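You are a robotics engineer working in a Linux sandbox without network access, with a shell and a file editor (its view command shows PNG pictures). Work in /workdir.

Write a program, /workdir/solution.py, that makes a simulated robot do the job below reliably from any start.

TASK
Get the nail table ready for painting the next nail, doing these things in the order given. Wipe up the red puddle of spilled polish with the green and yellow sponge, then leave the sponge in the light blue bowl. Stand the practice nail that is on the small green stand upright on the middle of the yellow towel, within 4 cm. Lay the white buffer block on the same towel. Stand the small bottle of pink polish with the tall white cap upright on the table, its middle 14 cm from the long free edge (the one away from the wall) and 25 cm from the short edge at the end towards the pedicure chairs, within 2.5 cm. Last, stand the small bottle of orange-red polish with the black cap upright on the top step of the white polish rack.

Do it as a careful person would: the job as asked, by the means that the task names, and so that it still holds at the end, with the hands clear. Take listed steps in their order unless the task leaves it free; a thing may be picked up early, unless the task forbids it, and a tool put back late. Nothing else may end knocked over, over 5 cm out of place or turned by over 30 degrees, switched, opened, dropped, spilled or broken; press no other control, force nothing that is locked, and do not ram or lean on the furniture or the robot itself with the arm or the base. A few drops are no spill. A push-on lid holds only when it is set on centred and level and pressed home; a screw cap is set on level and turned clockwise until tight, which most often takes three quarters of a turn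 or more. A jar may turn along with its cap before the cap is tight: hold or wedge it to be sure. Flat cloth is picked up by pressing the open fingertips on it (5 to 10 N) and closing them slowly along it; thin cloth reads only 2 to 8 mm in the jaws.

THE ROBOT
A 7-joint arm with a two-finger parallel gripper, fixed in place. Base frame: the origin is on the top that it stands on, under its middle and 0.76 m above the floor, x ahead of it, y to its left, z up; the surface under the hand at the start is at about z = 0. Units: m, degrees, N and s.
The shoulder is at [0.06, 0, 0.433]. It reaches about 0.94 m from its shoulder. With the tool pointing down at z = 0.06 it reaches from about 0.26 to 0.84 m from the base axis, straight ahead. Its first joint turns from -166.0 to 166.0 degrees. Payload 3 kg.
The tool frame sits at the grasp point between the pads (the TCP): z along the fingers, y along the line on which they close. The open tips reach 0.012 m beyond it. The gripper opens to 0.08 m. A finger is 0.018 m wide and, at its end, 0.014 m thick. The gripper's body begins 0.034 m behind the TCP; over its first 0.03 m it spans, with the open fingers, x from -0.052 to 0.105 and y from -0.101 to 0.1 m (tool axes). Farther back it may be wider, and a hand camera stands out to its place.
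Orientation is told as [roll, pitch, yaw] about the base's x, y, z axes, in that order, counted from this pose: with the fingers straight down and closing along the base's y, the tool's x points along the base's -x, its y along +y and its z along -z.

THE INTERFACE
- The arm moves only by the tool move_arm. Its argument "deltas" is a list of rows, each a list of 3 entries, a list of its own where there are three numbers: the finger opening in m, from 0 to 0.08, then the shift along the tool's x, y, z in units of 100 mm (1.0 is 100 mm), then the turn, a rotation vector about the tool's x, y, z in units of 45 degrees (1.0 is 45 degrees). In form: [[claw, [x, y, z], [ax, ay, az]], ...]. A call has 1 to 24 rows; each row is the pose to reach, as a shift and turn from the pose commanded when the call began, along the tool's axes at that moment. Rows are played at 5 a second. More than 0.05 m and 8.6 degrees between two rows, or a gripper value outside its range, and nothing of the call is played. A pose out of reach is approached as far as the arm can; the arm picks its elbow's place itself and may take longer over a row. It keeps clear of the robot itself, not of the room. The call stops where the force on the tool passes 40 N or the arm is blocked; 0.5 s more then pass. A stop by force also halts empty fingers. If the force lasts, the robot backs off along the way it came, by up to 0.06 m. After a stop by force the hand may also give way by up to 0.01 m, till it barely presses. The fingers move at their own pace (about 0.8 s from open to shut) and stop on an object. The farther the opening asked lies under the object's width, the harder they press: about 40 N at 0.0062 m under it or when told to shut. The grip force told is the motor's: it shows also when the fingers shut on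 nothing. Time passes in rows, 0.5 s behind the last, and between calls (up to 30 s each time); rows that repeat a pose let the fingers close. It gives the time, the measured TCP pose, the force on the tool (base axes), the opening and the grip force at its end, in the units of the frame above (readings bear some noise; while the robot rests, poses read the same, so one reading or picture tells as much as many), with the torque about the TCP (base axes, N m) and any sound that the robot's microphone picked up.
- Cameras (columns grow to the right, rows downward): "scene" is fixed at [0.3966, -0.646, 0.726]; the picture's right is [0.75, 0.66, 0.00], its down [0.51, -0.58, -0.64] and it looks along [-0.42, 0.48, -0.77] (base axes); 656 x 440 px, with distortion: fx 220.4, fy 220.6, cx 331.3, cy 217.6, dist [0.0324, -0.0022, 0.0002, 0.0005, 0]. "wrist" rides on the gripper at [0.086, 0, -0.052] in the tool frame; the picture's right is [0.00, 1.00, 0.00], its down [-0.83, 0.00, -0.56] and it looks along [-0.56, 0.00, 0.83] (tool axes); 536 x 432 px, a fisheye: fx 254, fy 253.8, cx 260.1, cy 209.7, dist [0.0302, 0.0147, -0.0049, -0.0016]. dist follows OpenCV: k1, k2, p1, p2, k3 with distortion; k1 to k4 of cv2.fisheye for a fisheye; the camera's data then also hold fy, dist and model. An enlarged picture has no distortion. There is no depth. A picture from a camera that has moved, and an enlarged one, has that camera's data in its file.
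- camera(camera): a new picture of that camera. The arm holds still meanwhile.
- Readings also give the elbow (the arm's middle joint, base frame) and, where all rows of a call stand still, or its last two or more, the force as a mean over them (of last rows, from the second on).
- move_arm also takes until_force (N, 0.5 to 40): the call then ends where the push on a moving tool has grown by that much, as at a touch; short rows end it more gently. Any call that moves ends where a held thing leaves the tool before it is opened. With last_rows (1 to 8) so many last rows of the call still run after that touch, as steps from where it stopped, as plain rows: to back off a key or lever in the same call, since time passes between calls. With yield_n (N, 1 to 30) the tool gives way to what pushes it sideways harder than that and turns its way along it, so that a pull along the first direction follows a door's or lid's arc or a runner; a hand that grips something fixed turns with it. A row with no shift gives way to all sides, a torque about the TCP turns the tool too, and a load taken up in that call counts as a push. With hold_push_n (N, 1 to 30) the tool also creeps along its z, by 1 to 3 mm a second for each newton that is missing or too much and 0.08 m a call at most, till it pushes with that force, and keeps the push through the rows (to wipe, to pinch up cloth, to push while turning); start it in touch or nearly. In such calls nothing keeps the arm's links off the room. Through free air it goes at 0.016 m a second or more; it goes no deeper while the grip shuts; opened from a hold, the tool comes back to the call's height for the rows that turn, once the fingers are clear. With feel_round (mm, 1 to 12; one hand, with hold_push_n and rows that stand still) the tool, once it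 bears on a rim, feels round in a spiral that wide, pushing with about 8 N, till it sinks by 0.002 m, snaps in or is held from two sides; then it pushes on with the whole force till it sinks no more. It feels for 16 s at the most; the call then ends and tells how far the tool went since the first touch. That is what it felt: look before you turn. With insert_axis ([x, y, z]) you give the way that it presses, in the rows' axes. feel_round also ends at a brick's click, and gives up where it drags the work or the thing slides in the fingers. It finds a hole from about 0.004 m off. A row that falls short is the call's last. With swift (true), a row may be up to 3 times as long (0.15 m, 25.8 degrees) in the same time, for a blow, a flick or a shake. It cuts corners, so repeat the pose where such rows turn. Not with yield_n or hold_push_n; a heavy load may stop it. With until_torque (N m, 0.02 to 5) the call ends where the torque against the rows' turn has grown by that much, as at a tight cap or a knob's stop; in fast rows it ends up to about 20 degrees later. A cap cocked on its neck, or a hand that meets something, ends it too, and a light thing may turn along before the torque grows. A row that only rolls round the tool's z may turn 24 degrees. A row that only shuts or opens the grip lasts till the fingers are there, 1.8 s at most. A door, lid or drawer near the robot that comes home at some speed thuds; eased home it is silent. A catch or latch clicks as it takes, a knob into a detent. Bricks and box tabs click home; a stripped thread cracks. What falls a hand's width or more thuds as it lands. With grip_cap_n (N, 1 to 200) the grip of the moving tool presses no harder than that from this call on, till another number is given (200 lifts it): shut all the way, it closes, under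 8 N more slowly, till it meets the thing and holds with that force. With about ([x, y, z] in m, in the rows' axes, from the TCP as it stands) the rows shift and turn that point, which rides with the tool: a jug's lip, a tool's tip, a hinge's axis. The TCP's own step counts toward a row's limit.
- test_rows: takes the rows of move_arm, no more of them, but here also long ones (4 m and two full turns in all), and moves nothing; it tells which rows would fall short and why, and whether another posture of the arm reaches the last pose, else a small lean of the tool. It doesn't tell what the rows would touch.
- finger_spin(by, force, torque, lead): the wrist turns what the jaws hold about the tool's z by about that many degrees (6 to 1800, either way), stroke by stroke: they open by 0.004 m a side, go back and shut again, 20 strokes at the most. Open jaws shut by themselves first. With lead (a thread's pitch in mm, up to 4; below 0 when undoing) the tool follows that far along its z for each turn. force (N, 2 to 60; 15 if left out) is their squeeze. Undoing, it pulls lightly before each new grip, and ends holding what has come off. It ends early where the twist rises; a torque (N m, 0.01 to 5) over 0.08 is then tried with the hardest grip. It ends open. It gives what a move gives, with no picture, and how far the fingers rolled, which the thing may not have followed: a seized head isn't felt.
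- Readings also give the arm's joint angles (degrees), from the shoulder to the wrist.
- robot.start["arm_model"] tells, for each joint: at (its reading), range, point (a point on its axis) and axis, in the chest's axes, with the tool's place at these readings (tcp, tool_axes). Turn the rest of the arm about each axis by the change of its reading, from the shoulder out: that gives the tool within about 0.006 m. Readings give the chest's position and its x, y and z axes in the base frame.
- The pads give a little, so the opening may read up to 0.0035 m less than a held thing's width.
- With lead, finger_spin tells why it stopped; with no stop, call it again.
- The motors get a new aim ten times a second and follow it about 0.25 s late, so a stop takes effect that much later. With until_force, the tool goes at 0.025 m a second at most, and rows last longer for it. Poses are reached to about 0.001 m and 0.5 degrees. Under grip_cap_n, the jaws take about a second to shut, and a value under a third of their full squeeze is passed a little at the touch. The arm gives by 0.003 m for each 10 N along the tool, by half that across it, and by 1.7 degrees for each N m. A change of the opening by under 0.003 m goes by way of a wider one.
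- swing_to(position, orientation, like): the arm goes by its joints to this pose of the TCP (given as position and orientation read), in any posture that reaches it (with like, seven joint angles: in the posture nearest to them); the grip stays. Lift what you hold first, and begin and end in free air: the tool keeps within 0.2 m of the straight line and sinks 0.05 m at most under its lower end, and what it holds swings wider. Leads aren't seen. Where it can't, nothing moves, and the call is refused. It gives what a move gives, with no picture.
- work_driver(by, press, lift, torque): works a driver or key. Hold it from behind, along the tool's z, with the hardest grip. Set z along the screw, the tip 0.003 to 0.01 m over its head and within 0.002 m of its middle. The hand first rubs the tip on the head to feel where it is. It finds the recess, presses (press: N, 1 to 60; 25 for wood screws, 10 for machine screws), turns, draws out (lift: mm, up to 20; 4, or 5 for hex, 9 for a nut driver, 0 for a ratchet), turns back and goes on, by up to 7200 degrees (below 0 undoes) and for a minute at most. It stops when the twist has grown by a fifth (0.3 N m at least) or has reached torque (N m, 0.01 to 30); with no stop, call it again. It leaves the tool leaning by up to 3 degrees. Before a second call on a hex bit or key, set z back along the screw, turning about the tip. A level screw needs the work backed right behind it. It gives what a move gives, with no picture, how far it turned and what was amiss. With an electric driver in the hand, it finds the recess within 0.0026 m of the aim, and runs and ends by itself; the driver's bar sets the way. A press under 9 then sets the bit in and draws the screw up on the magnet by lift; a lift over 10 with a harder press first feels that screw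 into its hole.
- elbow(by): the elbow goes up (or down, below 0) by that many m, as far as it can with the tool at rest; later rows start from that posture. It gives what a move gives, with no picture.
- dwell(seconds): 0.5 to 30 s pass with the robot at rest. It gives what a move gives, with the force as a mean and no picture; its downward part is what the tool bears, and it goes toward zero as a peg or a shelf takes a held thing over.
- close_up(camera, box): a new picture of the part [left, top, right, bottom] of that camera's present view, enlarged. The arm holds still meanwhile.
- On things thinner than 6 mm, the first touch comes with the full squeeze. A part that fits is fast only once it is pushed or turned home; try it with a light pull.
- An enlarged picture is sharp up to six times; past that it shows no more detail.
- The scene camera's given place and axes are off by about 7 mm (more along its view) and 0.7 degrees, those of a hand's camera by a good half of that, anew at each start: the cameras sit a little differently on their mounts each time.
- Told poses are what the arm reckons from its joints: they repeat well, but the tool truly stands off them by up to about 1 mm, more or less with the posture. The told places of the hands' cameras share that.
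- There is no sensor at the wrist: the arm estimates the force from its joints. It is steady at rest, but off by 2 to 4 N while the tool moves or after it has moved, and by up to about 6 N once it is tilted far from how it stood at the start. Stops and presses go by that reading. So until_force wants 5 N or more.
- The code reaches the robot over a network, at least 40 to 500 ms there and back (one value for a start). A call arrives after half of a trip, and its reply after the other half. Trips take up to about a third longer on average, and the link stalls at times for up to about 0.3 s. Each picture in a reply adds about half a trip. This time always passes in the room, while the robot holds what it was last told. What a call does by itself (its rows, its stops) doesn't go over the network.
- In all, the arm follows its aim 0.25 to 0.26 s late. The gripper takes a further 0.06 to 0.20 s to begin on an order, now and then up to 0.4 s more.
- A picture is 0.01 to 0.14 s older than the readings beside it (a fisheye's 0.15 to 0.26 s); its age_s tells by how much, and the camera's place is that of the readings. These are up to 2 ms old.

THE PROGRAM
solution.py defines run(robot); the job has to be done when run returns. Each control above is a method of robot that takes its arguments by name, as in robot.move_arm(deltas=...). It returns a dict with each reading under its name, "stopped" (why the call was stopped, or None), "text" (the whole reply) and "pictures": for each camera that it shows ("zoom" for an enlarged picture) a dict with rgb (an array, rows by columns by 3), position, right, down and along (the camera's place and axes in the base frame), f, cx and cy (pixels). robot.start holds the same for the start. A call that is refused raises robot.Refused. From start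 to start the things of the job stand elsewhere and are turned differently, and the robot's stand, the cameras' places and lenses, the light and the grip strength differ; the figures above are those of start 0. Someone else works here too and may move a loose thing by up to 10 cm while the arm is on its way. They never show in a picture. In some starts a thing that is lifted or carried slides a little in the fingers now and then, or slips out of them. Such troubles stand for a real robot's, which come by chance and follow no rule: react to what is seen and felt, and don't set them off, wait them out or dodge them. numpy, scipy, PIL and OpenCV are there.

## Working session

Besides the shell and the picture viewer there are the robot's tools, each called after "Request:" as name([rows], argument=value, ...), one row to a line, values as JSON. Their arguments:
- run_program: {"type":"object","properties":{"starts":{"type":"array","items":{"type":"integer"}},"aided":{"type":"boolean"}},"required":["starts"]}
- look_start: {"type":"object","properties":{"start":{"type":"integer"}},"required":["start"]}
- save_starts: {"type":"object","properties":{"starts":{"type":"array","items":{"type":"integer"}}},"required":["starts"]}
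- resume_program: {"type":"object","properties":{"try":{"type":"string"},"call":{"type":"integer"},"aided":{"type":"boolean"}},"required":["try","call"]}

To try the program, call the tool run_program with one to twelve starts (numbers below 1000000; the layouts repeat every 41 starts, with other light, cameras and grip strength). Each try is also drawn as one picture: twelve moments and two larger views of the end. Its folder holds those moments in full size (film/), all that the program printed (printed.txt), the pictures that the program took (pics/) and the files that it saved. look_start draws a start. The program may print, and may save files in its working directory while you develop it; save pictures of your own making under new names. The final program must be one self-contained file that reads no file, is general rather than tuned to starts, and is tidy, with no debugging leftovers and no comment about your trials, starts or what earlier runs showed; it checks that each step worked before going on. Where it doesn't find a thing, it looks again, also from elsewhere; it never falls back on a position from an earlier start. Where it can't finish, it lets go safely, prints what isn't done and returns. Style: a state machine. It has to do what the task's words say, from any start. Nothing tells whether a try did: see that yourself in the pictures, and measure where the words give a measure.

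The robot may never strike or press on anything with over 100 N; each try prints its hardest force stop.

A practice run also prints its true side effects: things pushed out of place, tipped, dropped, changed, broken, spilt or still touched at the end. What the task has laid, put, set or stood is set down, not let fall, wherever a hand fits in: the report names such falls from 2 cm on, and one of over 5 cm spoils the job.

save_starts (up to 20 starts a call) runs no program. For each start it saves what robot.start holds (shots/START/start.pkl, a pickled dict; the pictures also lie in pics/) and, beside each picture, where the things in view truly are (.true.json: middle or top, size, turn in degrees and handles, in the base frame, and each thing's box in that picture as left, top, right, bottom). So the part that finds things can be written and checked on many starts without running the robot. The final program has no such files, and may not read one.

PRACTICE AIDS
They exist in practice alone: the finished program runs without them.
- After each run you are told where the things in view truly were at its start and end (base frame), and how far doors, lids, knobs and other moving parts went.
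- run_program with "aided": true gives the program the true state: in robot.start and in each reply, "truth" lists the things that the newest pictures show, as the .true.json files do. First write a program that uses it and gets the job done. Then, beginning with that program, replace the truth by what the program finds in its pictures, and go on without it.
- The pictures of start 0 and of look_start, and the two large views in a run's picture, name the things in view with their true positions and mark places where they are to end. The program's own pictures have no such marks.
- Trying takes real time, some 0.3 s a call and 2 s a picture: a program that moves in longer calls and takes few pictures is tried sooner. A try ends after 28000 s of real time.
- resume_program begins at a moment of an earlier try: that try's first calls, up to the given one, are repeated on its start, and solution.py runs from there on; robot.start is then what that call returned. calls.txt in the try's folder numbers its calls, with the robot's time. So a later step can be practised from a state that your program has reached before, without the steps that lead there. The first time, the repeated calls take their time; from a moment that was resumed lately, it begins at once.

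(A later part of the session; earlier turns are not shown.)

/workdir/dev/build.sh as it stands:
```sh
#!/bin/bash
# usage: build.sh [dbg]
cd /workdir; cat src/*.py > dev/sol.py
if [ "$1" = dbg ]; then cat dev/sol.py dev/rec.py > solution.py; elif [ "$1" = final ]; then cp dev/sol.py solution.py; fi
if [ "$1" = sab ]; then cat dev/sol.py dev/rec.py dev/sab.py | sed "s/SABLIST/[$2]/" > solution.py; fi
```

```bash
cd /workdir && for s in 217 200 203 205 208 210; do echo == $s; grep "SABOT\|truth:.*polish\|  plan\|cling\|!!!\|find.*up=0" runs/032_start$s/log.txt | sed 's/  */ /g' | cut -c1-165 | uniq | head -24; done
```

```text
== 217
 plan p=[0.2 0.298 0.058] az=65 r=0.33 tw=-5 tilt=10 cost=1 hold [0. 0. 0.058] open 0.042 clear [0.0253]
SABOTAGE pink polish [0.2002 0.3038 0.1381]
 truth: pink polish [0.169 0.394 0.034] -> [0.157 0.4 0.025] tilt 0
!!! Trouble('the pink polish has left the fingers')
 plan p=[0.157 0.399 0.058] az=76 r=0.41 tw=-174 tilt=-10 cost=1 hold [0. 0. 0.058] open 0.042 clear [0.0612]
 cling pink polish iou=0.51 n=557,492
 plan p=[0.26 0.23 0.058] az=49 r=0.30 tw=-169 tilt=-30 cost=2 hold [0. 0. 0.058] open 0.042 clear [0.0369]
SABOTAGE orange-red polish [0.2781 0.2417 0.1356]
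 truth: coral polish [0.285 0.199 0.034] -> [0.292 0.188 0.025] tilt 0
!!! Trouble('the orange-red polish has left the fingers')
 plan p=[0.292 0.186 0.058] az=39 r=0.30 tw=-151 tilt=-30 cost=3 hold [0. 0. 0.058] open 0.042 clear [0.0534]
 cling orange-red polish iou=0.48 n=504,505
== 200
 plan p=[0.2 0.349 0.058] az=68 r=0.38 tw=70 tilt=0 cost=1 hold [0. 0. 0.058] open 0.042 clear [0.0358]
SABOTAGE pink polish [0.1996 0.3503 0.1383]
 truth: pink polish [0.134 0.381 0.034] -> [0.134 0.364 0.026] tilt 49
 truth: pink polish [0.134 0.364 0.026] -> [0.125 0.335 0.016] tilt 93
!!! Trouble('the pink polish has left the fingers')
 find pink polish n=2 score=0.77 [0.127 0.357 0.016] yaw=-95 up=0.00 err [ 2.1 22.3] tyaw=4
!!! Trouble('the hand has no room to take the pink polish')
 find pink polish n=2 score=0.87 [0.127 0.358 0.016] yaw=-94 up=0.00 err [ 1.8 22.6] tyaw=4
!!! Trouble('the hand has no room to take the pink polish')
 find pink polish n=2 score=0.84 [0.127 0.358 0.016] yaw=-95 up=0.00 err [ 2. 22.8] tyaw=4
!!! Trouble('the hand has no room to take the pink polish')
 plan p=[0.261 0.281 0.058] az=54 r=0.34 tw=-144 tilt=-30 cost=7 hold [0. 0. 0.058] open 0.042 clear [0.0453]
SABOTAGE orange-red polish [0.281 0.2863 0.1349]
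 truth: coral polish [0.316 0.257 0.034] -> [0.328 0.252 0.025] tilt 1
!!! Trouble('the orange-red polish has left the fingers')
 plan p=[0.328 0.252 0.058] az=43 r=0.37 tw=-127 tilt=-30 cost=7 hold [0. 0. 0.058] open 0.042 clear [0.04]
 cling orange-red polish iou=0.48 n=437,467
== 203
 plan p=[0.198 0.252 0.058] az=61 r=0.29 tw=-2 tilt=20 cost=2 hold [0. 0. 0.058] open 0.042 clear [0.0265]
SABOTAGE pink polish [0.204 0.2634 0.1368]
 truth: pink polish [0.172 0.303 0.035] -> [0.184 0.296 0.025] tilt 2
!!! Trouble('the pink polish has left the fingers')
 plan p=[0.183 0.297 0.058] az=68 r=0.32 tw=-183 tilt=-10 cost=1 hold [0. 0. 0.058] open 0.042 clear [0.0475]
 cling pink polish iou=0.50 n=588,516
 plan p=[0.259 0.18 0.058] az=42 r=0.27 tw=-175 tilt=-30 cost=2 hold [0. 0. 0.058] open 0.042 clear [0.0386]
SABOTAGE orange-red polish [0.2772 0.1922 0.135 ]
 truth: coral polish [0.29 0.182 0.034] -> [0.283 0.194 0.025] tilt 1
!!! Trouble('the orange-red polish has left the fingers')
 plan p=[0.281 0.194 0.058] az=41 r=0.29 tw=-148 tilt=-30 cost=3 hold [0. 0. 0.058] open 0.042 clear [0.048]
 cling orange-red polish iou=0.56 n=510,519
== 205
 plan p=[0.201 0.301 0.058] az=65 r=0.33 tw=1 tilt=10 cost=1 hold [0. 0. 0.058] open 0.042 clear [0.0226]
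SABOTAGE pink polish [0.2024 0.3051 0.138 ]
 truth: pink polish [0.316 0.299 0.032] -> [0.334 0.327 0.016] tilt 93
!!! Trouble('the pink polish has left the fingers')
 find pink polish n=2 score=0.70 [0.321 0.307 0.016] yaw=53 up=0.00 err [-13.4 -19.8] tyaw=-30
!!! Trouble('the hand has no room to take the pink polish')
 find pink polish n=2 score=0.82 [0.322 0.306 0.016] yaw=54 up=0.00 err [-11.9 -20.5] tyaw=-30
!!! Trouble('the hand has no room to take the pink polish')
 find pink polish n=2 score=0.82 [0.321 0.307 0.016] yaw=52 up=0.00 err [-12.6 -19.6] tyaw=-30
!!! Trouble('the hand has no room to take the pink polish')
 plan p=[0.26 0.23 0.058] az=49 r=0.30 tw=-149 tilt=-30 cost=5 hold [0. 0. 0.058] open 0.042 clear [0.0322]
SABOTAGE orange-red polish [0.2811 0.2348 0.1358]
 truth: coral polish [0.165 0.305 0.034] -> [0.16 0.269 0.016] tilt 93
!!! Trouble('the orange-red polish has left the fingers')
 find orange-red polish n=2 score=0.82 [0.168 0.291 0.016] yaw=-106 up=0.00 err [ 8.2 21.8] tyaw=-17
!!! Trouble('the hand has no room to take the orange-red polish')
 find orange-red polish n=2 score=0.73 [0.169 0.29 0.016] yaw=-107 up=0.00 err [ 9. 21.] tyaw=-17
!!! Trouble('the hand has no room to take the orange-red polish')
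 find orange-red polish n=2 score=0.74 [0.169 0.29 0.016] yaw=-107 up=0.00 err [ 9.2 20.9] tyaw=-17
!!! Trouble('the hand has no room to take the orange-red polish')
== 208
 plan p=[0.354 0.07 0.058] az=13 r=0.30 tw=-13 tilt=20 cost=2 hold [0. 0. 0.058] open 0.042 clear [0.0375]
SABOTAGE pink polish [0.3649 0.0767 0.1366]
 truth: pink polish [0.346 0.118 0.033] -> [0.357 0.125 0.025] tilt 0
!!! Trouble('the pink polish has left the fingers')
 plan p=[0.356 0.124 0.058] az=23 r=0.32 tw=-177 tilt=-10 cost=1 hold [0. 0. 0.058] open 0.042 clear [0.0283]
 cling pink polish iou=0.52 n=598,539
 plan p=[ 0.346 -0.022 0.058] az=-4 r=0.29 tw=-171 tilt=-30 cost=2 hold [0. 0. 0.058] open 0.042 clear [0.0532]
 truth: coral polish [ 0.346 -0.022 0.025] -> [ 0.355 -0.024 0.025] tilt 0
!!! Trouble('the orange-red polish has left the fingers')
 plan p=[ 0.355 -0.025 0.058] az=-5 r=0.30 tw=-152 tilt=-30 cost=3 hold [0. 0. 0.058] open 0.042 clear [0.0511]
 truth: coral polish [ 0.355 -0.025 0.025] -> [ 0.372 -0.038 0.075] tilt 1
SABOTAGE orange-red polish [ 0.3721 -0.0374 0.1351]
!!! Trouble('the orange-red polish has left the fingers')
 plan p=[ 0.366 -0.062 0.058] az=-11 r=0.31 tw=-152 tilt=-30 cost=3 hold [0. 0. 0.058] open 0.042 clear [0.0573]
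 cling orange-red polish iou=0.51 n=473,508
== 210
 plan p=[0.2 0.1 0.058] az=36 r=0.17 tw=53 tilt=40 cost=8 hold [0. 0. 0.058] open 0.042 clear [0.0144]
SABOTAGE pink polish [0.226 0.0915 0.1336]
 truth: pink polish [0.334 0.074 0.034] -> [0.366 0.057 0.016] tilt 93
!!! Trouble('the pink polish has left the fingers')
 find pink polish n=2 score=0.79 [0.345 0.067 0.016] yaw=-24 up=0.00 err [-20.9 9.6] tyaw=-115
!!! Trouble('the hand has no room to take the pink polish')
 find pink polish n=2 score=0.79 [0.344 0.066 0.016] yaw=-24 up=0.00 err [-21.6 8.6] tyaw=-115
!!! Trouble('the hand has no room to take the pink polish')
 find pink polish n=2 score=0.75 [0.344 0.065 0.016] yaw=-23 up=0.00 err [-21.5 8.3] tyaw=-115
!!! Trouble('the hand has no room to take the pink polish')
 plan p=[0.259 0.03 0.058] az=9 r=0.20 tw=-151 tilt=-30 cost=4 hold [0. 0. 0.058] open 0.042 clear [0.0322]
SABOTAGE orange-red polish [0.2797 0.0215 0.136 ]
 truth: coral polish [ 0.363 -0.064 0.032] -> [ 0.327 -0.054 0.016] tilt 93
!!! Trouble('the orange-red polish has left the fingers')
 find orange-red polish n=2 score=0.55 [ 0.325 -0.064 0.016] yaw=11 up=0.00 err [-2.3 -9.6] tyaw=-115
 plan p=[ 0.382 -0.053 0.019] az=-9 r=0.33 tw=-200 tilt=-10 cost=73 hold [0. 0. 0.058] open 0.042 REGRIP clear [0.004]
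 find orange-red polish n=1 score=0.54 [ 0.329 -0.058 0.016] yaw=-5 up=0.00 err [ 1.6 -4. ] tyaw=-115
!!! Trouble('the hand has no room to take the orange-red polish')
 find orange-red polish n=2 score=0.57 [ 0.322 -0.057 0.016] yaw=-10 up=0.00 err [-4.7 -3.3] tyaw=-115
 plan p=[ 0.379 -0.068 0.019] az=-12 r=0.33 tw=-182 tilt=-10 cost=69 hold [0. 0. 0.058] open 0.042 REGRIP clear [0.008]
 find orange-red polish n=1 score=0.55 [ 0.33 -0.061 0.016] yaw=-3 up=0.00 err [ 3.2 -6.7] tyaw=-115
!!! Trouble('the hand has no room to take the orange-red polish')
 find orange-red polish n=2 score=0.55 [ 0.325 -0.065 0.016] yaw=17 up=0.00 err [ -2.2 -10.5] tyaw=-115
 find orange-red polish n=3 score=0.58 [ 0.321 -0.059 0.016] yaw=-4 up=0.00 err [-5.6 -5.1] tyaw=-115
```

```bash
cd /workdir && dev/build.sh dbg
```

```text
(no output)
```

Request:
run_program(starts=[248,251,255,256,260,261,262,267,268,270,271,272], aided=true)

```text
start 248: the program ran to its end; ended at 357 s after 186 calls; force stops 0; side effects: none; picture: runs/033_start248/film.png
truly, at the start (base frame, m): sponge middle [0.096, -0.259, 0.016]; soak bowl middle [0.24, -0.41, 0.028], turned 0.0 degrees; practice nail on the green stand middle [0.414, 0.095, 0.013], turned 150.0 degrees; yellow hand towel middle [0.287, 0.582, 0.003], its own corners [[0.133, 0.432, 0.003], [0.415, 0.427, 0.003], [0.431, 0.714, 0.003], [0.148, 0.72, 0.003]], 100% lying open; white buffer block middle [0.203, 0.31, 0.013], turned 41.0 degrees; pink polish middle [0.2, 0.1, 0.025], turned -90.0 degrees; nail table top [0.255, 0.025, 0.0], turned 0.0 degrees; coral polish middle [0.26, 0.03, 0.025], turned -70.0 degrees; top step of the polish rack top [0.585, -0.071, 0.061], turned 8.0 degrees; nail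 lamp key middle [0.36, 0.3, 0.099], slid to -0.0 (shut 0.0, open 0.002); nail lamp middle [0.4, 0.3, 0.049], turned 0.0 degrees; pink polish brush cap middle [0.2, 0.1, 0.042], turned -90.0 degrees; coral polish brush cap middle [0.26, 0.03, 0.042], turned -70.0 degrees; nail lamp plug middle [0.624, 0.47, 0.2], turned -90.0 degrees; massage lotion pump middle [0.561, 0.54, 0.156], slid to -0.0 (shut 0.0, open 0.013); black polish brush cap middle [0.506, 0.05, 0.054], turned -80.0 degrees
truly, at the end (base frame, m): sponge middle [0.24, -0.41, 0.036]; soak bowl middle [0.24, -0.41, 0.028], turned 0.0 degrees; practice nail on the green stand middle [0.291, 0.587, 0.018], turned -172.0 degrees; yellow hand towel middle [0.287, 0.582, 0.003], its own corners [[0.133, 0.432, 0.003], [0.415, 0.427, 0.003], [0.431, 0.714, 0.003], [0.148, 0.72, 0.003]], 100% lying open; white buffer block middle [0.22, 0.591, 0.018], turned 56.0 degrees; pink polish middle [0.019, 0.496, 0.025], turned -16.0 degrees; nail table top [0.255, 0.025, 0.0], turned 0.0 degrees; coral polish middle [0.571, 0.034, 0.087], turned 81.0 degrees; top step of the polish rack top [0.585, -0.071, 0.061], turned 8.0 degrees; sanitiser spray trigger middle [0.404, -0.49, 0.18], turned to -0.0 degrees (shut 0.0, open 20.0); nail brush middle [0.05, -0.4, 0.017], turned 0.0 degrees; practice nail on the black stand middle [0.209, -0.21, 0.013], turned 0.0 degrees; cotton swab middle [0.325, -0.303, 0.003], turned 8.0 degrees; cotton swab middle [0.325, -0.282, 0.003], turned 4.0 degrees; cotton swab middle [0.325, -0.26, 0.003], turned 0.0 degrees; sanitiser spray middle [0.435, -0.49, 0.112], turned 0.0 degrees
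truly, parts that move: nail lamp key slides from 0 (shut) to 2 (open) mm: -0 at the start, -0 to -0 on the way, -0 at the end; massage lotion pump slides from 0 (shut) to 13 (open) mm: -0 at the start, -0 to -0 on the way, -0 at the end; sanitiser spray trigger turns from 0 (shut) to 20 (open) degrees: -0 at the start, -0 to -0 on the way, -0 at the end; dial turns from 0 (shut) to 355 (open) degrees: 0 at the start, 0 to 0 on the way, 0 at the end
The table is ready.

start 251: the program ran to its end; ended at 309 s after 199 calls; force stops 0; side effects: none; picture: runs/033_start251/film.png
truly, at the start (base frame, m): sponge middle [0.119, -0.229, 0.016]; soak bowl middle [0.285, -0.446, 0.028], turned 174.0 degrees; practice nail on the green stand middle [0.379, 0.153, 0.013], turned -132.0 degrees; yellow hand towel middle [0.287, 0.582, 0.003], its own corners [[0.133, 0.432, 0.003], [0.415, 0.427, 0.003], [0.431, 0.714, 0.003], [0.148, 0.72, 0.003]], 100% lying open; white buffer block middle [0.207, 0.372, 0.013], turned 154.0 degrees; pink polish middle [0.2, 0.1, 0.025], turned -90.0 degrees; nail table top [0.255, 0.025, 0.0], turned 0.0 degrees; coral polish middle [0.26, 0.03, 0.025], turned -70.0 degrees; top step of the polish rack top [0.585, -0.06, 0.061], turned 0.0 degrees; nail lamp key middle [0.36, 0.3, 0.099], slid to -0.0 (shut 0.0, open 0.002); nail lamp middle [0.4, 0.3, 0.049], turned 0.0 degrees; pink polish brush cap middle [0.2, 0.1, 0.042], turned -90.0 degrees; massage lotion pump middle [0.561, 0.54, 0.156], slid to -0.0 (shut 0.0, open 0.013)
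truly, at the end (base frame, m): sponge middle [0.285, -0.446, 0.036]; soak bowl middle [0.285, -0.446, 0.028], turned 173.0 degrees; practice nail on the green stand middle [0.292, 0.588, 0.018], turned -30.0 degrees; yellow hand towel middle [0.288, 0.582, 0.003], its own corners [[0.134, 0.433, 0.003], [0.415, 0.427, 0.003], [0.431, 0.714, 0.003], [0.148, 0.72, 0.003]], 100% lying open; white buffer block middle [0.229, 0.666, 0.018], turned 177.0 degrees; pink polish middle [0.02, 0.502, 0.025], turned -19.0 degrees; nail table top [0.255, 0.025, 0.0], turned 0.0 degrees; coral polish middle [0.584, 0.052, 0.087], turned 88.0 degrees; top step of the polish rack top [0.585, -0.06, 0.061], turned 0.0 degrees; sanitiser spray trigger middle [0.404, -0.49, 0.18], turned to -0.0 degrees (shut 0.0, open 20.0); cotton swab middle [0.325, -0.303, 0.003], turned 8.0 degrees; practice nail on the black stand middle [0.209, -0.21, 0.013], turned 0.0 degrees; cotton swab middle [0.325, -0.282, 0.003], turned 4.0 degrees; cotton swab middle [0.325, -0.26, 0.003], turned 0.0 degrees; sanitiser spray middle [0.435, -0.49, 0.112], turned 0.0 degrees; nail brush middle [0.05, -0.4, 0.017], turned 0.0 degrees
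truly, parts that move: nail lamp key slides from 0 (shut) to 2 (open) mm: -0 at the start, -0 to -0 on the way, -0 at the end; massage lotion pump slides from 0 (shut) to 13 (open) mm: -0 at the start, -0 to -0 on the way, -0 at the end; sanitiser spray trigger turns from 0 (shut) to 20 (open) degrees: -0 at the start, -0 to -0 on the way, -0 at the end; dial turns from 0 (shut) to 355 (open) degrees: 0 at the start, 0 to 0 on the way, 0 at the end
The table is ready.

start 255: the program ran to its end; ended at 383 s after 194 calls; force stops 0; side effects: none; picture: runs/033_start255/film.png
truly, at the start (base frame, m): sponge middle [0.391, -0.05, 0.016]; soak bowl middle [0.23, -0.297, 0.028], turned 6.0 degrees; practice nail on the green stand middle [0.337, 0.292, 0.013], turned -129.0 degrees; yellow hand towel middle [0.287, 0.732, 0.003], its own corners [[0.133, 0.582, 0.003], [0.415, 0.577, 0.003], [0.431, 0.864, 0.003], [0.148, 0.87, 0.003]], 100% lying open; white buffer block middle [0.427, 0.294, 0.013], turned -30.0 degrees; pink polish middle [0.2, 0.25, 0.025], turned -90.0 degrees; nail table top [0.255, 0.175, 0.0], turned 0.0 degrees; coral polish middle [0.26, 0.18, 0.025], turned -70.0 degrees; top step of the polish rack top [0.585, 0.09, 0.061], turned 0.0 degrees; taupe polish brush cap middle [0.587, 0.13, 0.104], turned -95.0 degrees; teal polish brush cap middle [0.587, 0.075, 0.104], turned -94.0 degrees; yellow polish brush cap middle [0.587, 0.02, 0.104], turned -80.0 degrees; mint polish brush cap middle [0.523, 0.09, 0.054], turned -101.0 degrees; white polish brush cap middle [0.523, 0.155, 0.054], turned -84.0 degrees; taupe polish middle [0.587, 0.13, 0.087], turned -95.0 degrees; navy polish brush cap middle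 [0.523, 0.025, 0.054], turned -82.0 degrees
truly, at the end (base frame, m): sponge middle [0.23, -0.297, 0.036]; soak bowl middle [0.23, -0.297, 0.028], turned 6.0 degrees; practice nail on the green stand middle [0.296, 0.744, 0.018], turned 16.0 degrees; yellow hand towel middle [0.287, 0.732, 0.003], its own corners [[0.133, 0.582, 0.003], [0.415, 0.577, 0.003], [0.431, 0.864, 0.003], [0.148, 0.87, 0.003]], 100% lying open; white buffer block middle [0.225, 0.743, 0.018], turned -92.0 degrees; pink polish middle [0.02, 0.652, 0.025], turned -140.0 degrees; coral polish middle [0.587, 0.198, 0.087], turned 95.0 degrees; top step of the polish rack top [0.585, 0.09, 0.061], turned 0.0 degrees; sanitiser spray trigger middle [0.404, -0.34, 0.18], turned to -0.0 degrees (shut 0.0, open 20.0); sanitiser spray middle [0.435, -0.34, 0.112], turned 0.0 degrees; pumice stone middle [0.23, -0.45, 0.016], turned 20.0 degrees; nail brush middle [0.05, -0.25, 0.017], turned 0.0 degrees; spa disinfectant cap middle [0.565, -0.32, 0.174], turned -90.0 degrees; black emery board middle [0.05, -0.35, 0.002], turned 0.0 degrees; practice nail on the blue stand middle [0.4, -0.23, 0.013], turned 0.0 degrees; cotton swab middle [0.325, -0.153, 0.003], turned 8.0 degrees
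truly, parts that move: nail lamp key slides from 0 (shut) to 2 (open) mm: -0 at the start, -0 to -0 on the way, -0 at the end; sanitiser spray trigger turns from 0 (shut) to 20 (open) degrees: -0 at the start, -0 to -0 on the way, -0 at the end; massage lotion pump slides from 0 (shut) to 13 (open) mm: -0 at the start, -0 to -0 on the way, -0 at the end; dial turns from 0 (shut) to 355 (open) degrees: 0 at the start, 0 to 0 on the way, 0 at the end
The table is ready.

start 256: the program ran to its end; ended at 339 s after 211 calls; force stops 0; side effects: none; picture: runs/033_start256/film.png
truly, at the start (base frame, m): sponge middle [0.114, -0.19, 0.016]; soak bowl middle [0.24, -0.41, 0.028], turned 0.0 degrees; practice nail on the green stand middle [0.423, 0.086, 0.013], turned -118.0 degrees; yellow hand towel middle [0.287, 0.582, 0.003], its own corners [[0.133, 0.432, 0.003], [0.415, 0.427, 0.003], [0.431, 0.714, 0.003], [0.148, 0.72, 0.003]], 100% lying open; white buffer block middle [0.214, 0.185, 0.013], turned 38.0 degrees; pink polish middle [0.2, 0.1, 0.025], turned -90.0 degrees; nail table top [0.255, 0.025, 0.0], turned 0.0 degrees; coral polish middle [0.26, 0.03, 0.025], turned -70.0 degrees; top step of the polish rack top [0.585, -0.06, 0.061], turned 0.0 degrees; teal polish brush cap middle [0.587, -0.075, 0.104], turned -94.0 degrees; yellow polish brush cap middle [0.587, -0.13, 0.104], turned -80.0 degrees; taupe polish brush cap middle [0.587, -0.02, 0.104], turned -95.0 degrees; lilac polish brush cap middle [0.587, -0.185, 0.104], turned -100.0 degrees; mint polish brush cap middle [0.523, -0.06, 0.054], turned -101.0 degrees; navy polish brush cap middle [0.523, -0.125, 0.054], turned -82.0 degrees; teal polish middle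 [0.587, -0.075, 0.087], turned -94.0 degrees
truly, at the end (base frame, m): sponge middle [0.24, -0.41, 0.036]; soak bowl middle [0.24, -0.41, 0.028], turned 0.0 degrees; practice nail on the green stand middle [0.29, 0.586, 0.018], turned -61.0 degrees; yellow hand towel middle [0.288, 0.582, 0.003], its own corners [[0.134, 0.433, 0.003], [0.415, 0.427, 0.003], [0.431, 0.714, 0.003], [0.148, 0.72, 0.003]], 100% lying open; white buffer block middle [0.214, 0.525, 0.018], turned 86.0 degrees; nail table top [0.255, 0.025, 0.0], turned 0.0 degrees; coral polish middle [0.585, 0.045, 0.087], turned 89.0 degrees; top step of the polish rack top [0.585, -0.06, 0.061], turned 0.0 degrees; sanitiser spray trigger middle [0.404, -0.49, 0.18], turned to -0.0 degrees (shut 0.0, open 20.0); practice nail on the black stand middle [0.209, -0.21, 0.013], turned 0.0 degrees; cotton swab middle [0.325, -0.303, 0.003], turned 8.0 degrees; nail brush middle [0.05, -0.4, 0.017], turned 0.0 degrees; cotton swab middle [0.325, -0.282, 0.003], turned 4.0 degrees; cotton swab middle [0.325, -0.26, 0.003], turned 0.0 degrees; sanitiser spray middle [0.435, -0.49, 0.112], turned 0.0 degrees; practice nail on the blue stand middle [0.4, -0.38, 0.013], turned 0.0 degrees
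truly, parts that move: nail lamp key slides from 0 (shut) to 2 (open) mm: -0 at the start, -0 to -0 on the way, -0 at the end; sanitiser spray trigger turns from 0 (shut) to 20 (open) degrees: -0 at the start, -0 to -0 on the way, -0 at the end; massage lotion pump slides from 0 (shut) to 13 (open) mm: -0 at the start, -0 to -0 on the way, -0 at the end; dial turns from 0 (shut) to 355 (open) degrees: 0 at the start, 0 to 0 on the way, 0 at the end
GRIP: the buffer block has left the fingers
The table is ready.

start 260: the program ran to its end; ended at 335 s after 189 calls; force stops 0; side effects: none; picture: runs/033_start260/film.png
truly, at the start (base frame, m): sponge middle [0.095, -0.262, 0.016]; soak bowl middle [0.258, -0.544, 0.028], turned -6.0 degrees; practice nail on the green stand middle [0.436, -0.051, 0.013], turned -96.0 degrees; yellow hand towel middle [0.287, 0.482, 0.003], its own corners [[0.133, 0.332, 0.003], [0.415, 0.327, 0.003], [0.431, 0.614, 0.003], [0.148, 0.62, 0.003]], 100% lying open; white buffer block middle [0.277, 0.06, 0.013], turned 7.0 degrees; pink polish middle [0.2, 0.0, 0.025], turned -90.0 degrees; nail table top [0.255, -0.075, 0.0], turned 0.0 degrees; coral polish middle [0.26, -0.07, 0.025], turned -70.0 degrees; top step of the polish rack top [0.585, -0.16, 0.061], turned 0.0 degrees; teal polish brush cap middle [0.587, -0.175, 0.104], turned -94.0 degrees; yellow polish brush cap middle [0.587, -0.23, 0.104], turned -80.0 degrees; taupe polish brush cap middle [0.587, -0.12, 0.104], turned -95.0 degrees; mint polish brush cap middle [0.523, -0.16, 0.054], turned -101.0 degrees; navy polish brush cap middle [0.523, -0.225, 0.054], turned -82.0 degrees; lilac polish brush cap middle [0.587, -0.285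, 0.104], turned -100.0 degrees; white polish brush cap middle [0.523, -0.095, 0.054], turned -84.0 degrees
truly, at the end (base frame, m): sponge middle [0.258, -0.545, 0.036]; soak bowl middle [0.258, -0.544, 0.028], turned -6.0 degrees; yellow hand towel middle [0.287, 0.482, 0.003], its own corners [[0.133, 0.332, 0.003], [0.415, 0.327, 0.003], [0.431, 0.614, 0.003], [0.148, 0.62, 0.003]], 100% lying open; white buffer block middle [0.226, 0.561, 0.018], turned 87.0 degrees; nail table top [0.255, -0.075, 0.0], turned 0.0 degrees; top step of the polish rack top [0.585, -0.16, 0.061], turned 0.0 degrees; practice nail on the black stand middle [0.209, -0.31, 0.013], turned 0.0 degrees; practice nail on the grey stand middle [0.197, -0.235, 0.013], turned 0.0 degrees; sanitiser spray trigger middle [0.404, -0.59, 0.18], turned to -0.0 degrees (shut 0.0, open 20.0); cotton swab middle [0.325, -0.36, 0.003], turned 0.0 degrees; cotton swab middle [0.325, -0.382, 0.003], turned 4.0 degrees; cotton swab middle [0.325, -0.403, 0.003], turned 8.0 degrees; nail brush middle [0.05, -0.5, 0.017], turned 0.0 degrees; practice nail on the gold stand middle [0.185, -0.16, 0.013], turned 0.0 degrees; remover dish middle [0.42, -0.39, 0.017], turned 0.0 degrees; practice nail on the blue stand middle [0.4, -0.48, 0.013], turned 0.0 degrees
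truly, parts that move: nail lamp key slides from 0 (shut) to 2 (open) mm: -0 at the start, -0 to -0 on the way, -0 at the end; sanitiser spray trigger turns from 0 (shut) to 20 (open) degrees: -0 at the start, -0 to -0 on the way, -0 at the end; massage lotion pump slides from 0 (shut) to 13 (open) mm: -0 at the start, -0 to -0 on the way, -0 at the end; dial turns from 0 (shut) to 355 (open) degrees: 0 at the start, 0 to 0 on the way, 0 at the end
The table is ready.

start 261: the program ran to its end; ended at 299 s after 193 calls; force stops 0; side effects: none; picture: runs/033_start261/film.png
truly, at the start (base frame, m): sponge middle [0.09, -0.174, 0.016]; soak bowl middle [0.266, -0.437, 0.028], turned -6.0 degrees; practice nail on the green stand middle [0.333, 0.091, 0.013], turned -156.0 degrees; yellow hand towel middle [0.287, 0.582, 0.003], its own corners [[0.133, 0.432, 0.003], [0.415, 0.427, 0.003], [0.431, 0.714, 0.003], [0.148, 0.72, 0.003]], 100% lying open; white buffer block middle [0.142, 0.347, 0.013], turned -7.0 degrees; pink polish middle [0.2, 0.1, 0.025], turned -90.0 degrees; nail table top [0.255, 0.025, 0.0], turned 0.0 degrees; coral polish middle [0.26, 0.03, 0.025], turned -70.0 degrees; top step of the polish rack top [0.585, -0.06, 0.061], turned 0.0 degrees; taupe polish brush cap middle [0.587, -0.02, 0.104], turned -95.0 degrees; teal polish brush cap middle [0.587, -0.075, 0.104], turned -94.0 degrees; white polish brush cap middle [0.523, 0.005, 0.054], turned -84.0 degrees; mint polish brush cap middle [0.523, -0.06, 0.054], turned -101.0 degrees; black polish brush cap middle [0.523, 0.07, 0.054], turned -88.0 degrees; taupe polish middle [0.587, -0.02, 0.087], turned -95.0 degrees; yellow polish brush cap middle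 [0.587, -0.13, 0.104], turned -80.0 degrees
truly, at the end (base frame, m): sponge middle [0.266, -0.436, 0.036]; soak bowl middle [0.266, -0.437, 0.028], turned -6.0 degrees; practice nail on the green stand middle [0.291, 0.589, 0.018], turned -96.0 degrees; yellow hand towel middle [0.288, 0.582, 0.003], its own corners [[0.133, 0.433, 0.003], [0.415, 0.427, 0.003], [0.431, 0.714, 0.003], [0.148, 0.719, 0.003]], 100% lying open; white buffer block middle [0.223, 0.663, 0.018], turned -3.0 degrees; pink polish middle [0.019, 0.5, 0.025], turned -24.0 degrees; nail table top [0.255, 0.025, 0.0], turned 0.0 degrees; coral polish middle [0.585, 0.049, 0.087], turned 80.0 degrees; top step of the polish rack top [0.585, -0.06, 0.061], turned 0.0 degrees; sanitiser spray trigger middle [0.404, -0.49, 0.18], turned to -0.0 degrees (shut 0.0, open 20.0); cotton swab middle [0.325, -0.303, 0.003], turned 8.0 degrees; practice nail on the black stand middle [0.209, -0.21, 0.013], turned 0.0 degrees; cotton swab middle [0.325, -0.282, 0.003], turned 4.0 degrees; nail brush middle [0.05, -0.4, 0.017], turned 0.0 degrees; cotton swab middle [0.325, -0.26, 0.003], turned 0.0 degrees; sanitiser spray middle [0.435, -0.49, 0.112], turned 0.0 degrees
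truly, parts that move: nail lamp key slides from 0 (shut) to 2 (open) mm: -0 at the start, -0 to -0 on the way, -0 at the end; sanitiser spray trigger turns from 0 (shut) to 20 (open) degrees: -0 at the start, -0 to -0 on the way, -0 at the end; massage lotion pump slides from 0 (shut) to 13 (open) mm: -0 at the start, -0 to -0 on the way, -0 at the end; dial turns from 0 (shut) to 355 (open) degrees: 0 at the start, 0 to 0 on the way, 0 at the end
The table is ready.

start 262: the program ran to its end; ended at 356 s after 214 calls; force stops 0; side effects: none; picture: runs/033_start262/film.png
truly, at the start (base frame, m): sponge middle [0.299, -0.18, 0.016]; soak bowl middle [0.191, -0.327, 0.028], turned -179.0 degrees; practice nail on the green stand middle [0.327, 0.131, 0.013], turned -15.0 degrees; yellow hand towel middle [0.287, 0.582, 0.003], its own corners [[0.133, 0.432, 0.003], [0.415, 0.427, 0.003], [0.431, 0.714, 0.003], [0.148, 0.72, 0.003]], 100% lying open; pink polish middle [0.2, 0.1, 0.025], turned -90.0 degrees; nail table top [0.255, 0.025, 0.0], turned 0.0 degrees; coral polish middle [0.26, 0.03, 0.025], turned -70.0 degrees; top step of the polish rack top [0.562, 0.008, 0.061], turned 16.0 degrees; nail lamp key middle [0.36, 0.3, 0.099], slid to -0.0 (shut 0.0, open 0.002); nail lamp middle [0.4, 0.3, 0.049], turned 0.0 degrees; nail lamp plug middle [0.624, 0.47, 0.2], turned -90.0 degrees; black polish brush cap middle [0.466, 0.116, 0.054], turned -71.0 degrees; nail lamp cord middle [0.584, 0.407, 0.036]; massage lotion pump middle [0.561, 0.54, 0.156], slid to -0.0 (shut 0.0, open 0.013); black polish middle [0.466, 0.116, 0.037], turned -71.0 degrees; white polish brush cap middle [0.484, 0.053, 0.054], turned -67.0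 degrees
truly, at the end (base frame, m): sponge middle [0.192, -0.327, 0.036]; soak bowl middle [0.191, -0.327, 0.028], turned -179.0 degrees; practice nail on the green stand middle [0.293, 0.593, 0.018], turned 15.0 degrees; yellow hand towel middle [0.287, 0.581, 0.003], its own corners [[0.133, 0.432, 0.003], [0.415, 0.427, 0.003], [0.428, 0.712, 0.004], [0.15, 0.719, 0.003]], 100% lying open; white buffer block middle [0.283, 0.517, 0.018], turned 176.0 degrees; pink polish middle [0.018, 0.5, 0.025], turned -18.0 degrees; nail table top [0.255, 0.025, 0.0], turned 0.0 degrees; coral polish middle [0.533, 0.115, 0.087], turned 57.0 degrees; top step of the polish rack top [0.562, 0.008, 0.061], turned 16.0 degrees; nail brush middle [0.05, -0.4, 0.017], turned 0.0 degrees; sanitiser spray trigger middle [0.404, -0.49, 0.18], turned to -0.0 degrees (shut 0.0, open 20.0); black emery board middle [0.05, -0.5, 0.002], turned 0.0 degrees; practice nail on the black stand middle [0.209, -0.21, 0.013], turned 0.0 degrees; cotton swab middle [0.325, -0.303, 0.003], turned 8.0 degrees; cotton swab middle [0.325, -0.282, 0.003], turned 4.0 degrees; cotton swab middle [0.325, -0.26, 0.003], turned 0.0 degrees
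truly, parts that move: nail lamp key slides from 0 (shut) to 2 (open) mm: -0 at the start, -0 to -0 on the way, -0 at the end; massage lotion pump slides from 0 (shut) to 13 (open) mm: -0 at the start, -0 to -0 on the way, -0 at the end; sanitiser spray trigger turns from 0 (shut) to 20 (open) degrees: -0 at the start, -0 to -0 on the way, -0 at the end; dial turns from 0 (shut) to 355 (open) degrees: 0 at the start, 0 to 0 on the way, 0 at the end
REACH: there is no free way
REACH: there is no free way
The table is ready.

start 267: the program ran to its end; ended at 331 s after 184 calls; force stops 0; side effects: none; picture: runs/033_start267/film.png
truly, at the start (base frame, m): sponge middle [0.413, 0.012, 0.016]; soak bowl middle [0.243, -0.242, 0.028], turned 21.0 degrees; practice nail on the green stand middle [0.297, 0.311, 0.013], turned -18.0 degrees; yellow hand towel middle [0.287, 0.782, 0.003], its own corners [[0.133, 0.632, 0.003], [0.415, 0.627, 0.003], [0.431, 0.914, 0.003], [0.148, 0.92, 0.003]], 100% lying open; white buffer block middle [0.057, 0.579, 0.013], turned -49.0 degrees; pink polish middle [0.2, 0.3, 0.025], turned -90.0 degrees; nail table top [0.255, 0.225, 0.0], turned 0.0 degrees; coral polish middle [0.26, 0.23, 0.025], turned -70.0 degrees; top step of the polish rack top [0.585, 0.14, 0.061], turned 0.0 degrees; nail lamp key middle [0.36, 0.5, 0.099], slid to -0.0 (shut 0.0, open 0.002); nail lamp middle [0.4, 0.5, 0.049], turned 0.0 degrees; pink polish brush cap middle [0.2, 0.3, 0.042], turned -90.0 degrees; coral polish brush cap middle [0.26, 0.23, 0.042], turned -70.0 degrees; black polish brush cap middle [0.523, 0.27, 0.054], turned -88.0 degrees; nail lamp plug middle [0.624, 0.67, 0.2], turned -90.0 degrees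; massage lotion pump middle [0.561, 0.74, 0.156], slid to -0.0 (shut 0.0, open 0.013)
truly, at the end (base frame, m): sponge middle [0.243, -0.242, 0.036]; soak bowl middle [0.243, -0.242, 0.028], turned 21.0 degrees; practice nail on the green stand middle [0.289, 0.78, 0.018], turned -165.0 degrees; yellow hand towel middle [0.287, 0.782, 0.003], its own corners [[0.133, 0.632, 0.003], [0.415, 0.627, 0.003], [0.431, 0.914, 0.003], [0.148, 0.92, 0.003]], 100% lying open; white buffer block middle [0.218, 0.724, 0.018], turned -93.0 degrees; pink polish middle [0.022, 0.702, 0.025], turned -60.0 degrees; nail table top [0.255, 0.225, 0.0], turned 0.0 degrees; coral polish middle [0.586, 0.247, 0.087], turned 96.0 degrees; top step of the polish rack top [0.585, 0.14, 0.061], turned 0.0 degrees; sanitiser spray trigger middle [0.404, -0.29, 0.18], turned to -0.0 degrees (shut 0.0, open 20.0); pumice stone middle [0.23, -0.4, 0.016], turned 20.0 degrees; sanitiser spray middle [0.435, -0.29, 0.112], turned 0.0 degrees; black emery board middle [0.05, -0.3, 0.002], turned 0.0 degrees; spa disinfectant cap middle [0.565, -0.27, 0.174], turned -90.0 degrees; nail brush middle [0.05, -0.2, 0.017], turned 0.0 degrees; teaspoon middle [0.41, -0.43, 0.007], turned 10.0 degrees
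truly, parts that move: nail lamp key slides from 0 (shut) to 2 (open) mm: -0 at the start, -0 to -0 on the way, -0 at the end; massage lotion pump slides from 0 (shut) to 13 (open) mm: -0 at the start, -0 to -0 on the way, -0 at the end; sanitiser spray trigger turns from 0 (shut) to 20 (open) degrees: -0 at the start, -0 to -0 on the way, -0 at the end; dial turns from 0 (shut) to 355 (open) degrees: 0 at the start, 0 to 0 on the way, 0 at the end
The table is ready.

start 268: the program ran to its end; ended at 322 s after 207 calls; force stops 0; side effects: none; picture: runs/033_start268/film.png
truly, at the start (base frame, m): sponge middle [0.119, -0.228, 0.016]; soak bowl middle [0.269, -0.448, 0.028], turned 141.0 degrees; practice nail on the green stand middle [0.378, 0.13, 0.013], turned 11.0 degrees; yellow hand towel middle [0.287, 0.582, 0.003], its own corners [[0.133, 0.432, 0.003], [0.415, 0.427, 0.003], [0.431, 0.714, 0.003], [0.148, 0.72, 0.003]], 100% lying open; white buffer block middle [0.106, 0.25, 0.013], turned 144.0 degrees; pink polish middle [0.2, 0.1, 0.025], turned -90.0 degrees; nail table top [0.255, 0.025, 0.0], turned 0.0 degrees; coral polish middle [0.26, 0.03, 0.025], turned -70.0 degrees; top step of the polish rack top [0.552, 0.01, 0.061], turned 7.0 degrees; nail lamp key middle [0.36, 0.3, 0.099], slid to -0.0 (shut 0.0, open 0.002); pink polish brush cap middle [0.2, 0.1, 0.042], turned -90.0 degrees; nail lamp middle [0.4, 0.3, 0.049], turned 0.0 degrees
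truly, at the end (base frame, m): sponge middle [0.269, -0.449, 0.036]; soak bowl middle [0.269, -0.448, 0.028], turned 141.0 degrees; practice nail on the green stand middle [0.29, 0.586, 0.018], turned 50.0 degrees; yellow hand towel middle [0.287, 0.582, 0.003], its own corners [[0.133, 0.432, 0.003], [0.415, 0.427, 0.003], [0.431, 0.714, 0.003], [0.148, 0.72, 0.003]], 100% lying open; white buffer block middle [0.293, 0.656, 0.018], turned 177.0 degrees; pink polish middle [0.017, 0.495, 0.025], turned -18.0 degrees; nail table top [0.255, 0.025, 0.0], turned 0.0 degrees; coral polish middle [0.539, 0.119, 0.087], turned 56.0 degrees; top step of the polish rack top [0.552, 0.01, 0.061], turned 7.0 degrees; sanitiser spray trigger middle [0.404, -0.49, 0.18], turned to -0.0 degrees (shut 0.0, open 20.0); nail brush middle [0.05, -0.4, 0.017], turned 0.0 degrees; practice nail on the black stand middle [0.209, -0.21, 0.013], turned 0.0 degrees; cotton swab middle [0.325, -0.303, 0.003], turned 8.0 degrees; cotton swab middle [0.325, -0.282, 0.003], turned 4.0 degrees; black emery board middle [0.05, -0.5, 0.002], turned 0.0 degrees; cotton swab middle [0.325, -0.26, 0.003], turned 0.0 degrees
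truly, parts that move: nail lamp key slides from 0 (shut) to 2 (open) mm: -0 at the start, -0 to -0 on the way, -0 at the end; sanitiser spray trigger turns from 0 (shut) to 20 (open) degrees: -0 at the start, -0 to -0 on the way, -0 at the end; massage lotion pump slides from 0 (shut) to 13 (open) mm: -0 at the start, -0 to -0 on the way, -0 at the end; dial turns from 0 (shut) to 355 (open) degrees: 0 at the start, 0 to 0 on the way, 0 at the end
GRIP: the buffer block has left the fingers
The table is ready.

start 270: the program ran to its end; ended at 316 s after 197 calls; force stops 0; side effects: none; picture: runs/033_start270/film.png
truly, at the start (base frame, m): sponge middle [0.122, -0.168, 0.016]; soak bowl middle [0.258, -0.331, 0.028], turned -95.0 degrees; practice nail on the green stand middle [0.34, 0.26, 0.013], turned -10.0 degrees; yellow hand towel middle [0.287, 0.682, 0.003], its own corners [[0.133, 0.532, 0.003], [0.415, 0.527, 0.003], [0.431, 0.814, 0.003], [0.148, 0.82, 0.003]], 100% lying open; white buffer block middle [0.196, 0.303, 0.013], turned 100.0 degrees; pink polish middle [0.2, 0.2, 0.025], turned -90.0 degrees; nail table top [0.255, 0.125, 0.0], turned 0.0 degrees; coral polish middle [0.26, 0.13, 0.025], turned -70.0 degrees; top step of the polish rack top [0.585, 0.04, 0.061], turned 0.0 degrees; nail lamp key middle [0.36, 0.4, 0.099], slid to -0.0 (shut 0.0, open 0.002); nail lamp middle [0.4, 0.4, 0.049], turned 0.0 degrees; nail lamp plug middle [0.624, 0.57, 0.2], turned -90.0 degrees; black polish brush cap middle [0.523, 0.17, 0.054], turned -88.0 degrees; nail lamp cord middle [0.584, 0.507, 0.036]; massage lotion pump middle [0.561, 0.64, 0.156], slid to -0.0 (shut 0.0, open 0.013); black polish middle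 [0.523, 0.17, 0.037], turned -88.0 degrees
truly, at the end (base frame, m): sponge middle [0.258, -0.331, 0.037]; soak bowl middle [0.258, -0.331, 0.028], turned -95.0 degrees; practice nail on the green stand middle [0.293, 0.686, 0.018], turned 29.0 degrees; yellow hand towel middle [0.287, 0.682, 0.003], its own corners [[0.133, 0.532, 0.003], [0.415, 0.527, 0.003], [0.431, 0.814, 0.003], [0.148, 0.82, 0.003]], 100% lying open; white buffer block middle [0.287, 0.617, 0.018], turned 178.0 degrees; nail table top [0.255, 0.125, 0.0], turned 0.0 degrees; coral polish middle [0.587, 0.148, 0.087], turned 92.0 degrees; top step of the polish rack top [0.585, 0.04, 0.061], turned 0.0 degrees; sanitiser spray trigger middle [0.404, -0.39, 0.18], turned to -0.0 degrees (shut 0.0, open 20.0); sanitiser spray middle [0.435, -0.39, 0.112], turned 0.0 degrees; spa disinfectant cap middle [0.565, -0.37, 0.174], turned -90.0 degrees; pumice stone middle [0.23, -0.5, 0.016], turned 20.0 degrees; practice nail on the blue stand middle [0.4, -0.28, 0.013], turned 0.0 degrees; cotton swab middle [0.325, -0.203, 0.003], turned 8.0 degrees; cotton swab middle [0.325, -0.182, 0.003], turned 4.0 degrees; nail brush middle [0.05, -0.3, 0.017], turned 0.0 degrees
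truly, parts that move: nail lamp key slides from 0 (shut) to 2 (open) mm: -0 at the start, -0 to -0 on the way, -0 at the end; massage lotion pump slides from 0 (shut) to 13 (open) mm: -0 at the start, -0 to -0 on the way, -0 at the end; sanitiser spray trigger turns from 0 (shut) to 20 (open) degrees: -0 at the start, -0 to -0 on the way, -0 at the end; dial turns from 0 (shut) to 355 (open) degrees: 0 at the start, 0 to 0 on the way, 0 at the end
The table is ready.

start 271: the program ran to its end; ended at 323 s after 208 calls; force stops 0; side effects: none; picture: runs/033_start271/film.png
truly, at the start (base frame, m): sponge middle [0.106, -0.177, 0.016]; soak bowl middle [0.25, -0.468, 0.028], turned 95.0 degrees; practice nail on the green stand middle [0.423, 0.106, 0.013], turned -57.0 degrees; yellow hand towel middle [0.287, 0.582, 0.003], its own corners [[0.133, 0.432, 0.003], [0.415, 0.427, 0.003], [0.431, 0.714, 0.003], [0.148, 0.72, 0.003]], 100% lying open; white buffer block middle [0.202, 0.376, 0.013], turned -93.0 degrees; pink polish middle [0.2, 0.1, 0.025], turned -90.0 degrees; nail table top [0.255, 0.025, 0.0], turned 0.0 degrees; coral polish middle [0.26, 0.03, 0.025], turned -70.0 degrees; top step of the polish rack top [0.585, -0.06, 0.061], turned 0.0 degrees; taupe polish brush cap middle [0.587, -0.02, 0.104], turned -95.0 degrees; black polish brush cap middle [0.523, 0.07, 0.054], turned -88.0 degrees; white polish brush cap middle [0.523, 0.005, 0.054], turned -84.0 degrees; teal polish brush cap middle [0.587, -0.075, 0.104], turned -94.0 degrees; taupe polish middle [0.587, -0.02, 0.087], turned -95.0 degrees; mint polish brush cap middle [0.523, -0.06, 0.054], turned -101.0 degrees; black polish middle [0.523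, 0.07, 0.037], turned -88.0 degrees
truly, at the end (base frame, m): sponge middle [0.251, -0.468, 0.036]; soak bowl middle [0.25, -0.468, 0.028], turned 95.0 degrees; practice nail on the green stand middle [0.294, 0.584, 0.018], turned 17.0 degrees; yellow hand towel middle [0.287, 0.582, 0.003], its own corners [[0.133, 0.432, 0.003], [0.415, 0.427, 0.003], [0.431, 0.714, 0.003], [0.148, 0.72, 0.003]], 100% lying open; white buffer block middle [0.296, 0.657, 0.018], turned -154.0 degrees; pink polish middle [0.02, 0.499, 0.025], turned -19.0 degrees; nail table top [0.255, 0.025, 0.0], turned 0.0 degrees; coral polish middle [0.585, 0.046, 0.087], turned 95.0 degrees; top step of the polish rack top [0.585, -0.06, 0.061], turned 0.0 degrees; sanitiser spray trigger middle [0.404, -0.49, 0.18], turned to -0.0 degrees (shut 0.0, open 20.0); nail brush middle [0.05, -0.4, 0.017], turned 0.0 degrees; practice nail on the black stand middle [0.209, -0.21, 0.013], turned 0.0 degrees; cotton swab middle [0.325, -0.303, 0.003], turned 8.0 degrees; cotton swab middle [0.325, -0.282, 0.003], turned 4.0 degrees; cotton swab middle [0.325, -0.26, 0.003], turned 0.0 degrees; sanitiser spray middle [0.435, -0.49, 0.112], turned 0.0 degrees
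truly, parts that move: nail lamp key slides from 0 (shut) to 2 (open) mm: -0 at the start, -0 to -0 on the way, -0 at the end; sanitiser spray trigger turns from 0 (shut) to 20 (open) degrees: -0 at the start, -0 to -0 on the way, -0 at the end; massage lotion pump slides from 0 (shut) to 13 (open) mm: -0 at the start, -0 to -0 on the way, -0 at the end; dial turns from 0 (shut) to 355 (open) degrees: 0 at the start, 0 to 0 on the way, 0 at the end
The table is ready.

start 272: the program ran to its end; ended at 325 s after 206 calls; force stops 0; side effects: none; picture: runs/033_start272/film.png
truly, at the start (base frame, m): sponge middle [0.386, 0.018, 0.016]; soak bowl middle [0.251, -0.232, 0.028], turned 67.0 degrees; practice nail on the green stand middle [0.316, 0.3, 0.013], turned -155.0 degrees; yellow hand towel middle [0.287, 0.782, 0.003], its own corners [[0.133, 0.632, 0.003], [0.415, 0.627, 0.003], [0.431, 0.914, 0.003], [0.148, 0.92, 0.003]], 100% lying open; white buffer block middle [0.13, 0.252, 0.013], turned 7.0 degrees; pink polish middle [0.2, 0.3, 0.025], turned -90.0 degrees; nail table top [0.255, 0.225, 0.0], turned 0.0 degrees; coral polish middle [0.26, 0.23, 0.025], turned -70.0 degrees; top step of the polish rack top [0.585, 0.14, 0.061], turned 0.0 degrees; black polish brush cap middle [0.523, 0.27, 0.054], turned -88.0 degrees; taupe polish brush cap middle [0.587, 0.18, 0.104], turned -95.0 degrees; white polish brush cap middle [0.523, 0.205, 0.054], turned -84.0 degrees; nail lamp key middle [0.36, 0.5, 0.099], slid to -0.0 (shut 0.0, open 0.002); black polish middle [0.523, 0.27, 0.037], turned -88.0 degrees; taupe polish middle [0.587, 0.18, 0.087], turned -95.0 degrees; teal polish brush cap middle [0.587, 0.125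, 0.104], turned -94.0 degrees
truly, at the end (base frame, m): sponge middle [0.251, -0.232, 0.037]; soak bowl middle [0.251, -0.232, 0.028], turned 67.0 degrees; practice nail on the green stand middle [0.277, 0.782, 0.018], turned -113.0 degrees; yellow hand towel middle [0.28, 0.783, 0.003], its own corners [[0.13, 0.636, 0.003], [0.391, 0.624, 0.003], [0.43, 0.906, 0.003], [0.148, 0.922, 0.003]], 100% lying open; white buffer block middle [0.279, 0.728, 0.018], turned -32.0 degrees; pink polish middle [0.022, 0.698, 0.025], turned -60.0 degrees; nail table top [0.255, 0.225, 0.0], turned 0.0 degrees; coral polish middle [0.586, 0.245, 0.087], turned 92.0 degrees; top step of the polish rack top [0.585, 0.14, 0.061], turned 0.0 degrees; sanitiser spray trigger middle [0.404, -0.29, 0.18], turned to -0.0 degrees (shut 0.0, open 20.0); pumice stone middle [0.23, -0.4, 0.016], turned 20.0 degrees; sanitiser spray middle [0.435, -0.29, 0.112], turned 0.0 degrees; spa disinfectant cap middle [0.565, -0.27, 0.174], turned -90.0 degrees; black emery board middle [0.05, -0.3, 0.002], turned 0.0 degrees; nail brush middle [0.05, -0.2, 0.017], turned 0.0 degrees; teaspoon middle [0.41, -0.43, 0.007], turned 10.0 degrees
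truly, parts that move: nail lamp key slides from 0 (shut) to 2 (open) mm: -0 at the start, -0 to -0 on the way, -0 at the end; sanitiser spray trigger turns from 0 (shut) to 20 (open) degrees: -0 at the start, -0 to -0 on the way, -0 at the end; massage lotion pump slides from 0 (shut) to 13 (open) mm: -0 at the start, -0 to -0 on the way, -0 at the end; dial turns from 0 (shut) to 355 (open) degrees: 0 at the start, 0 to 0 on the way, 0 at the end
GRIP: the hand did not get down ()
The table is ready.
```

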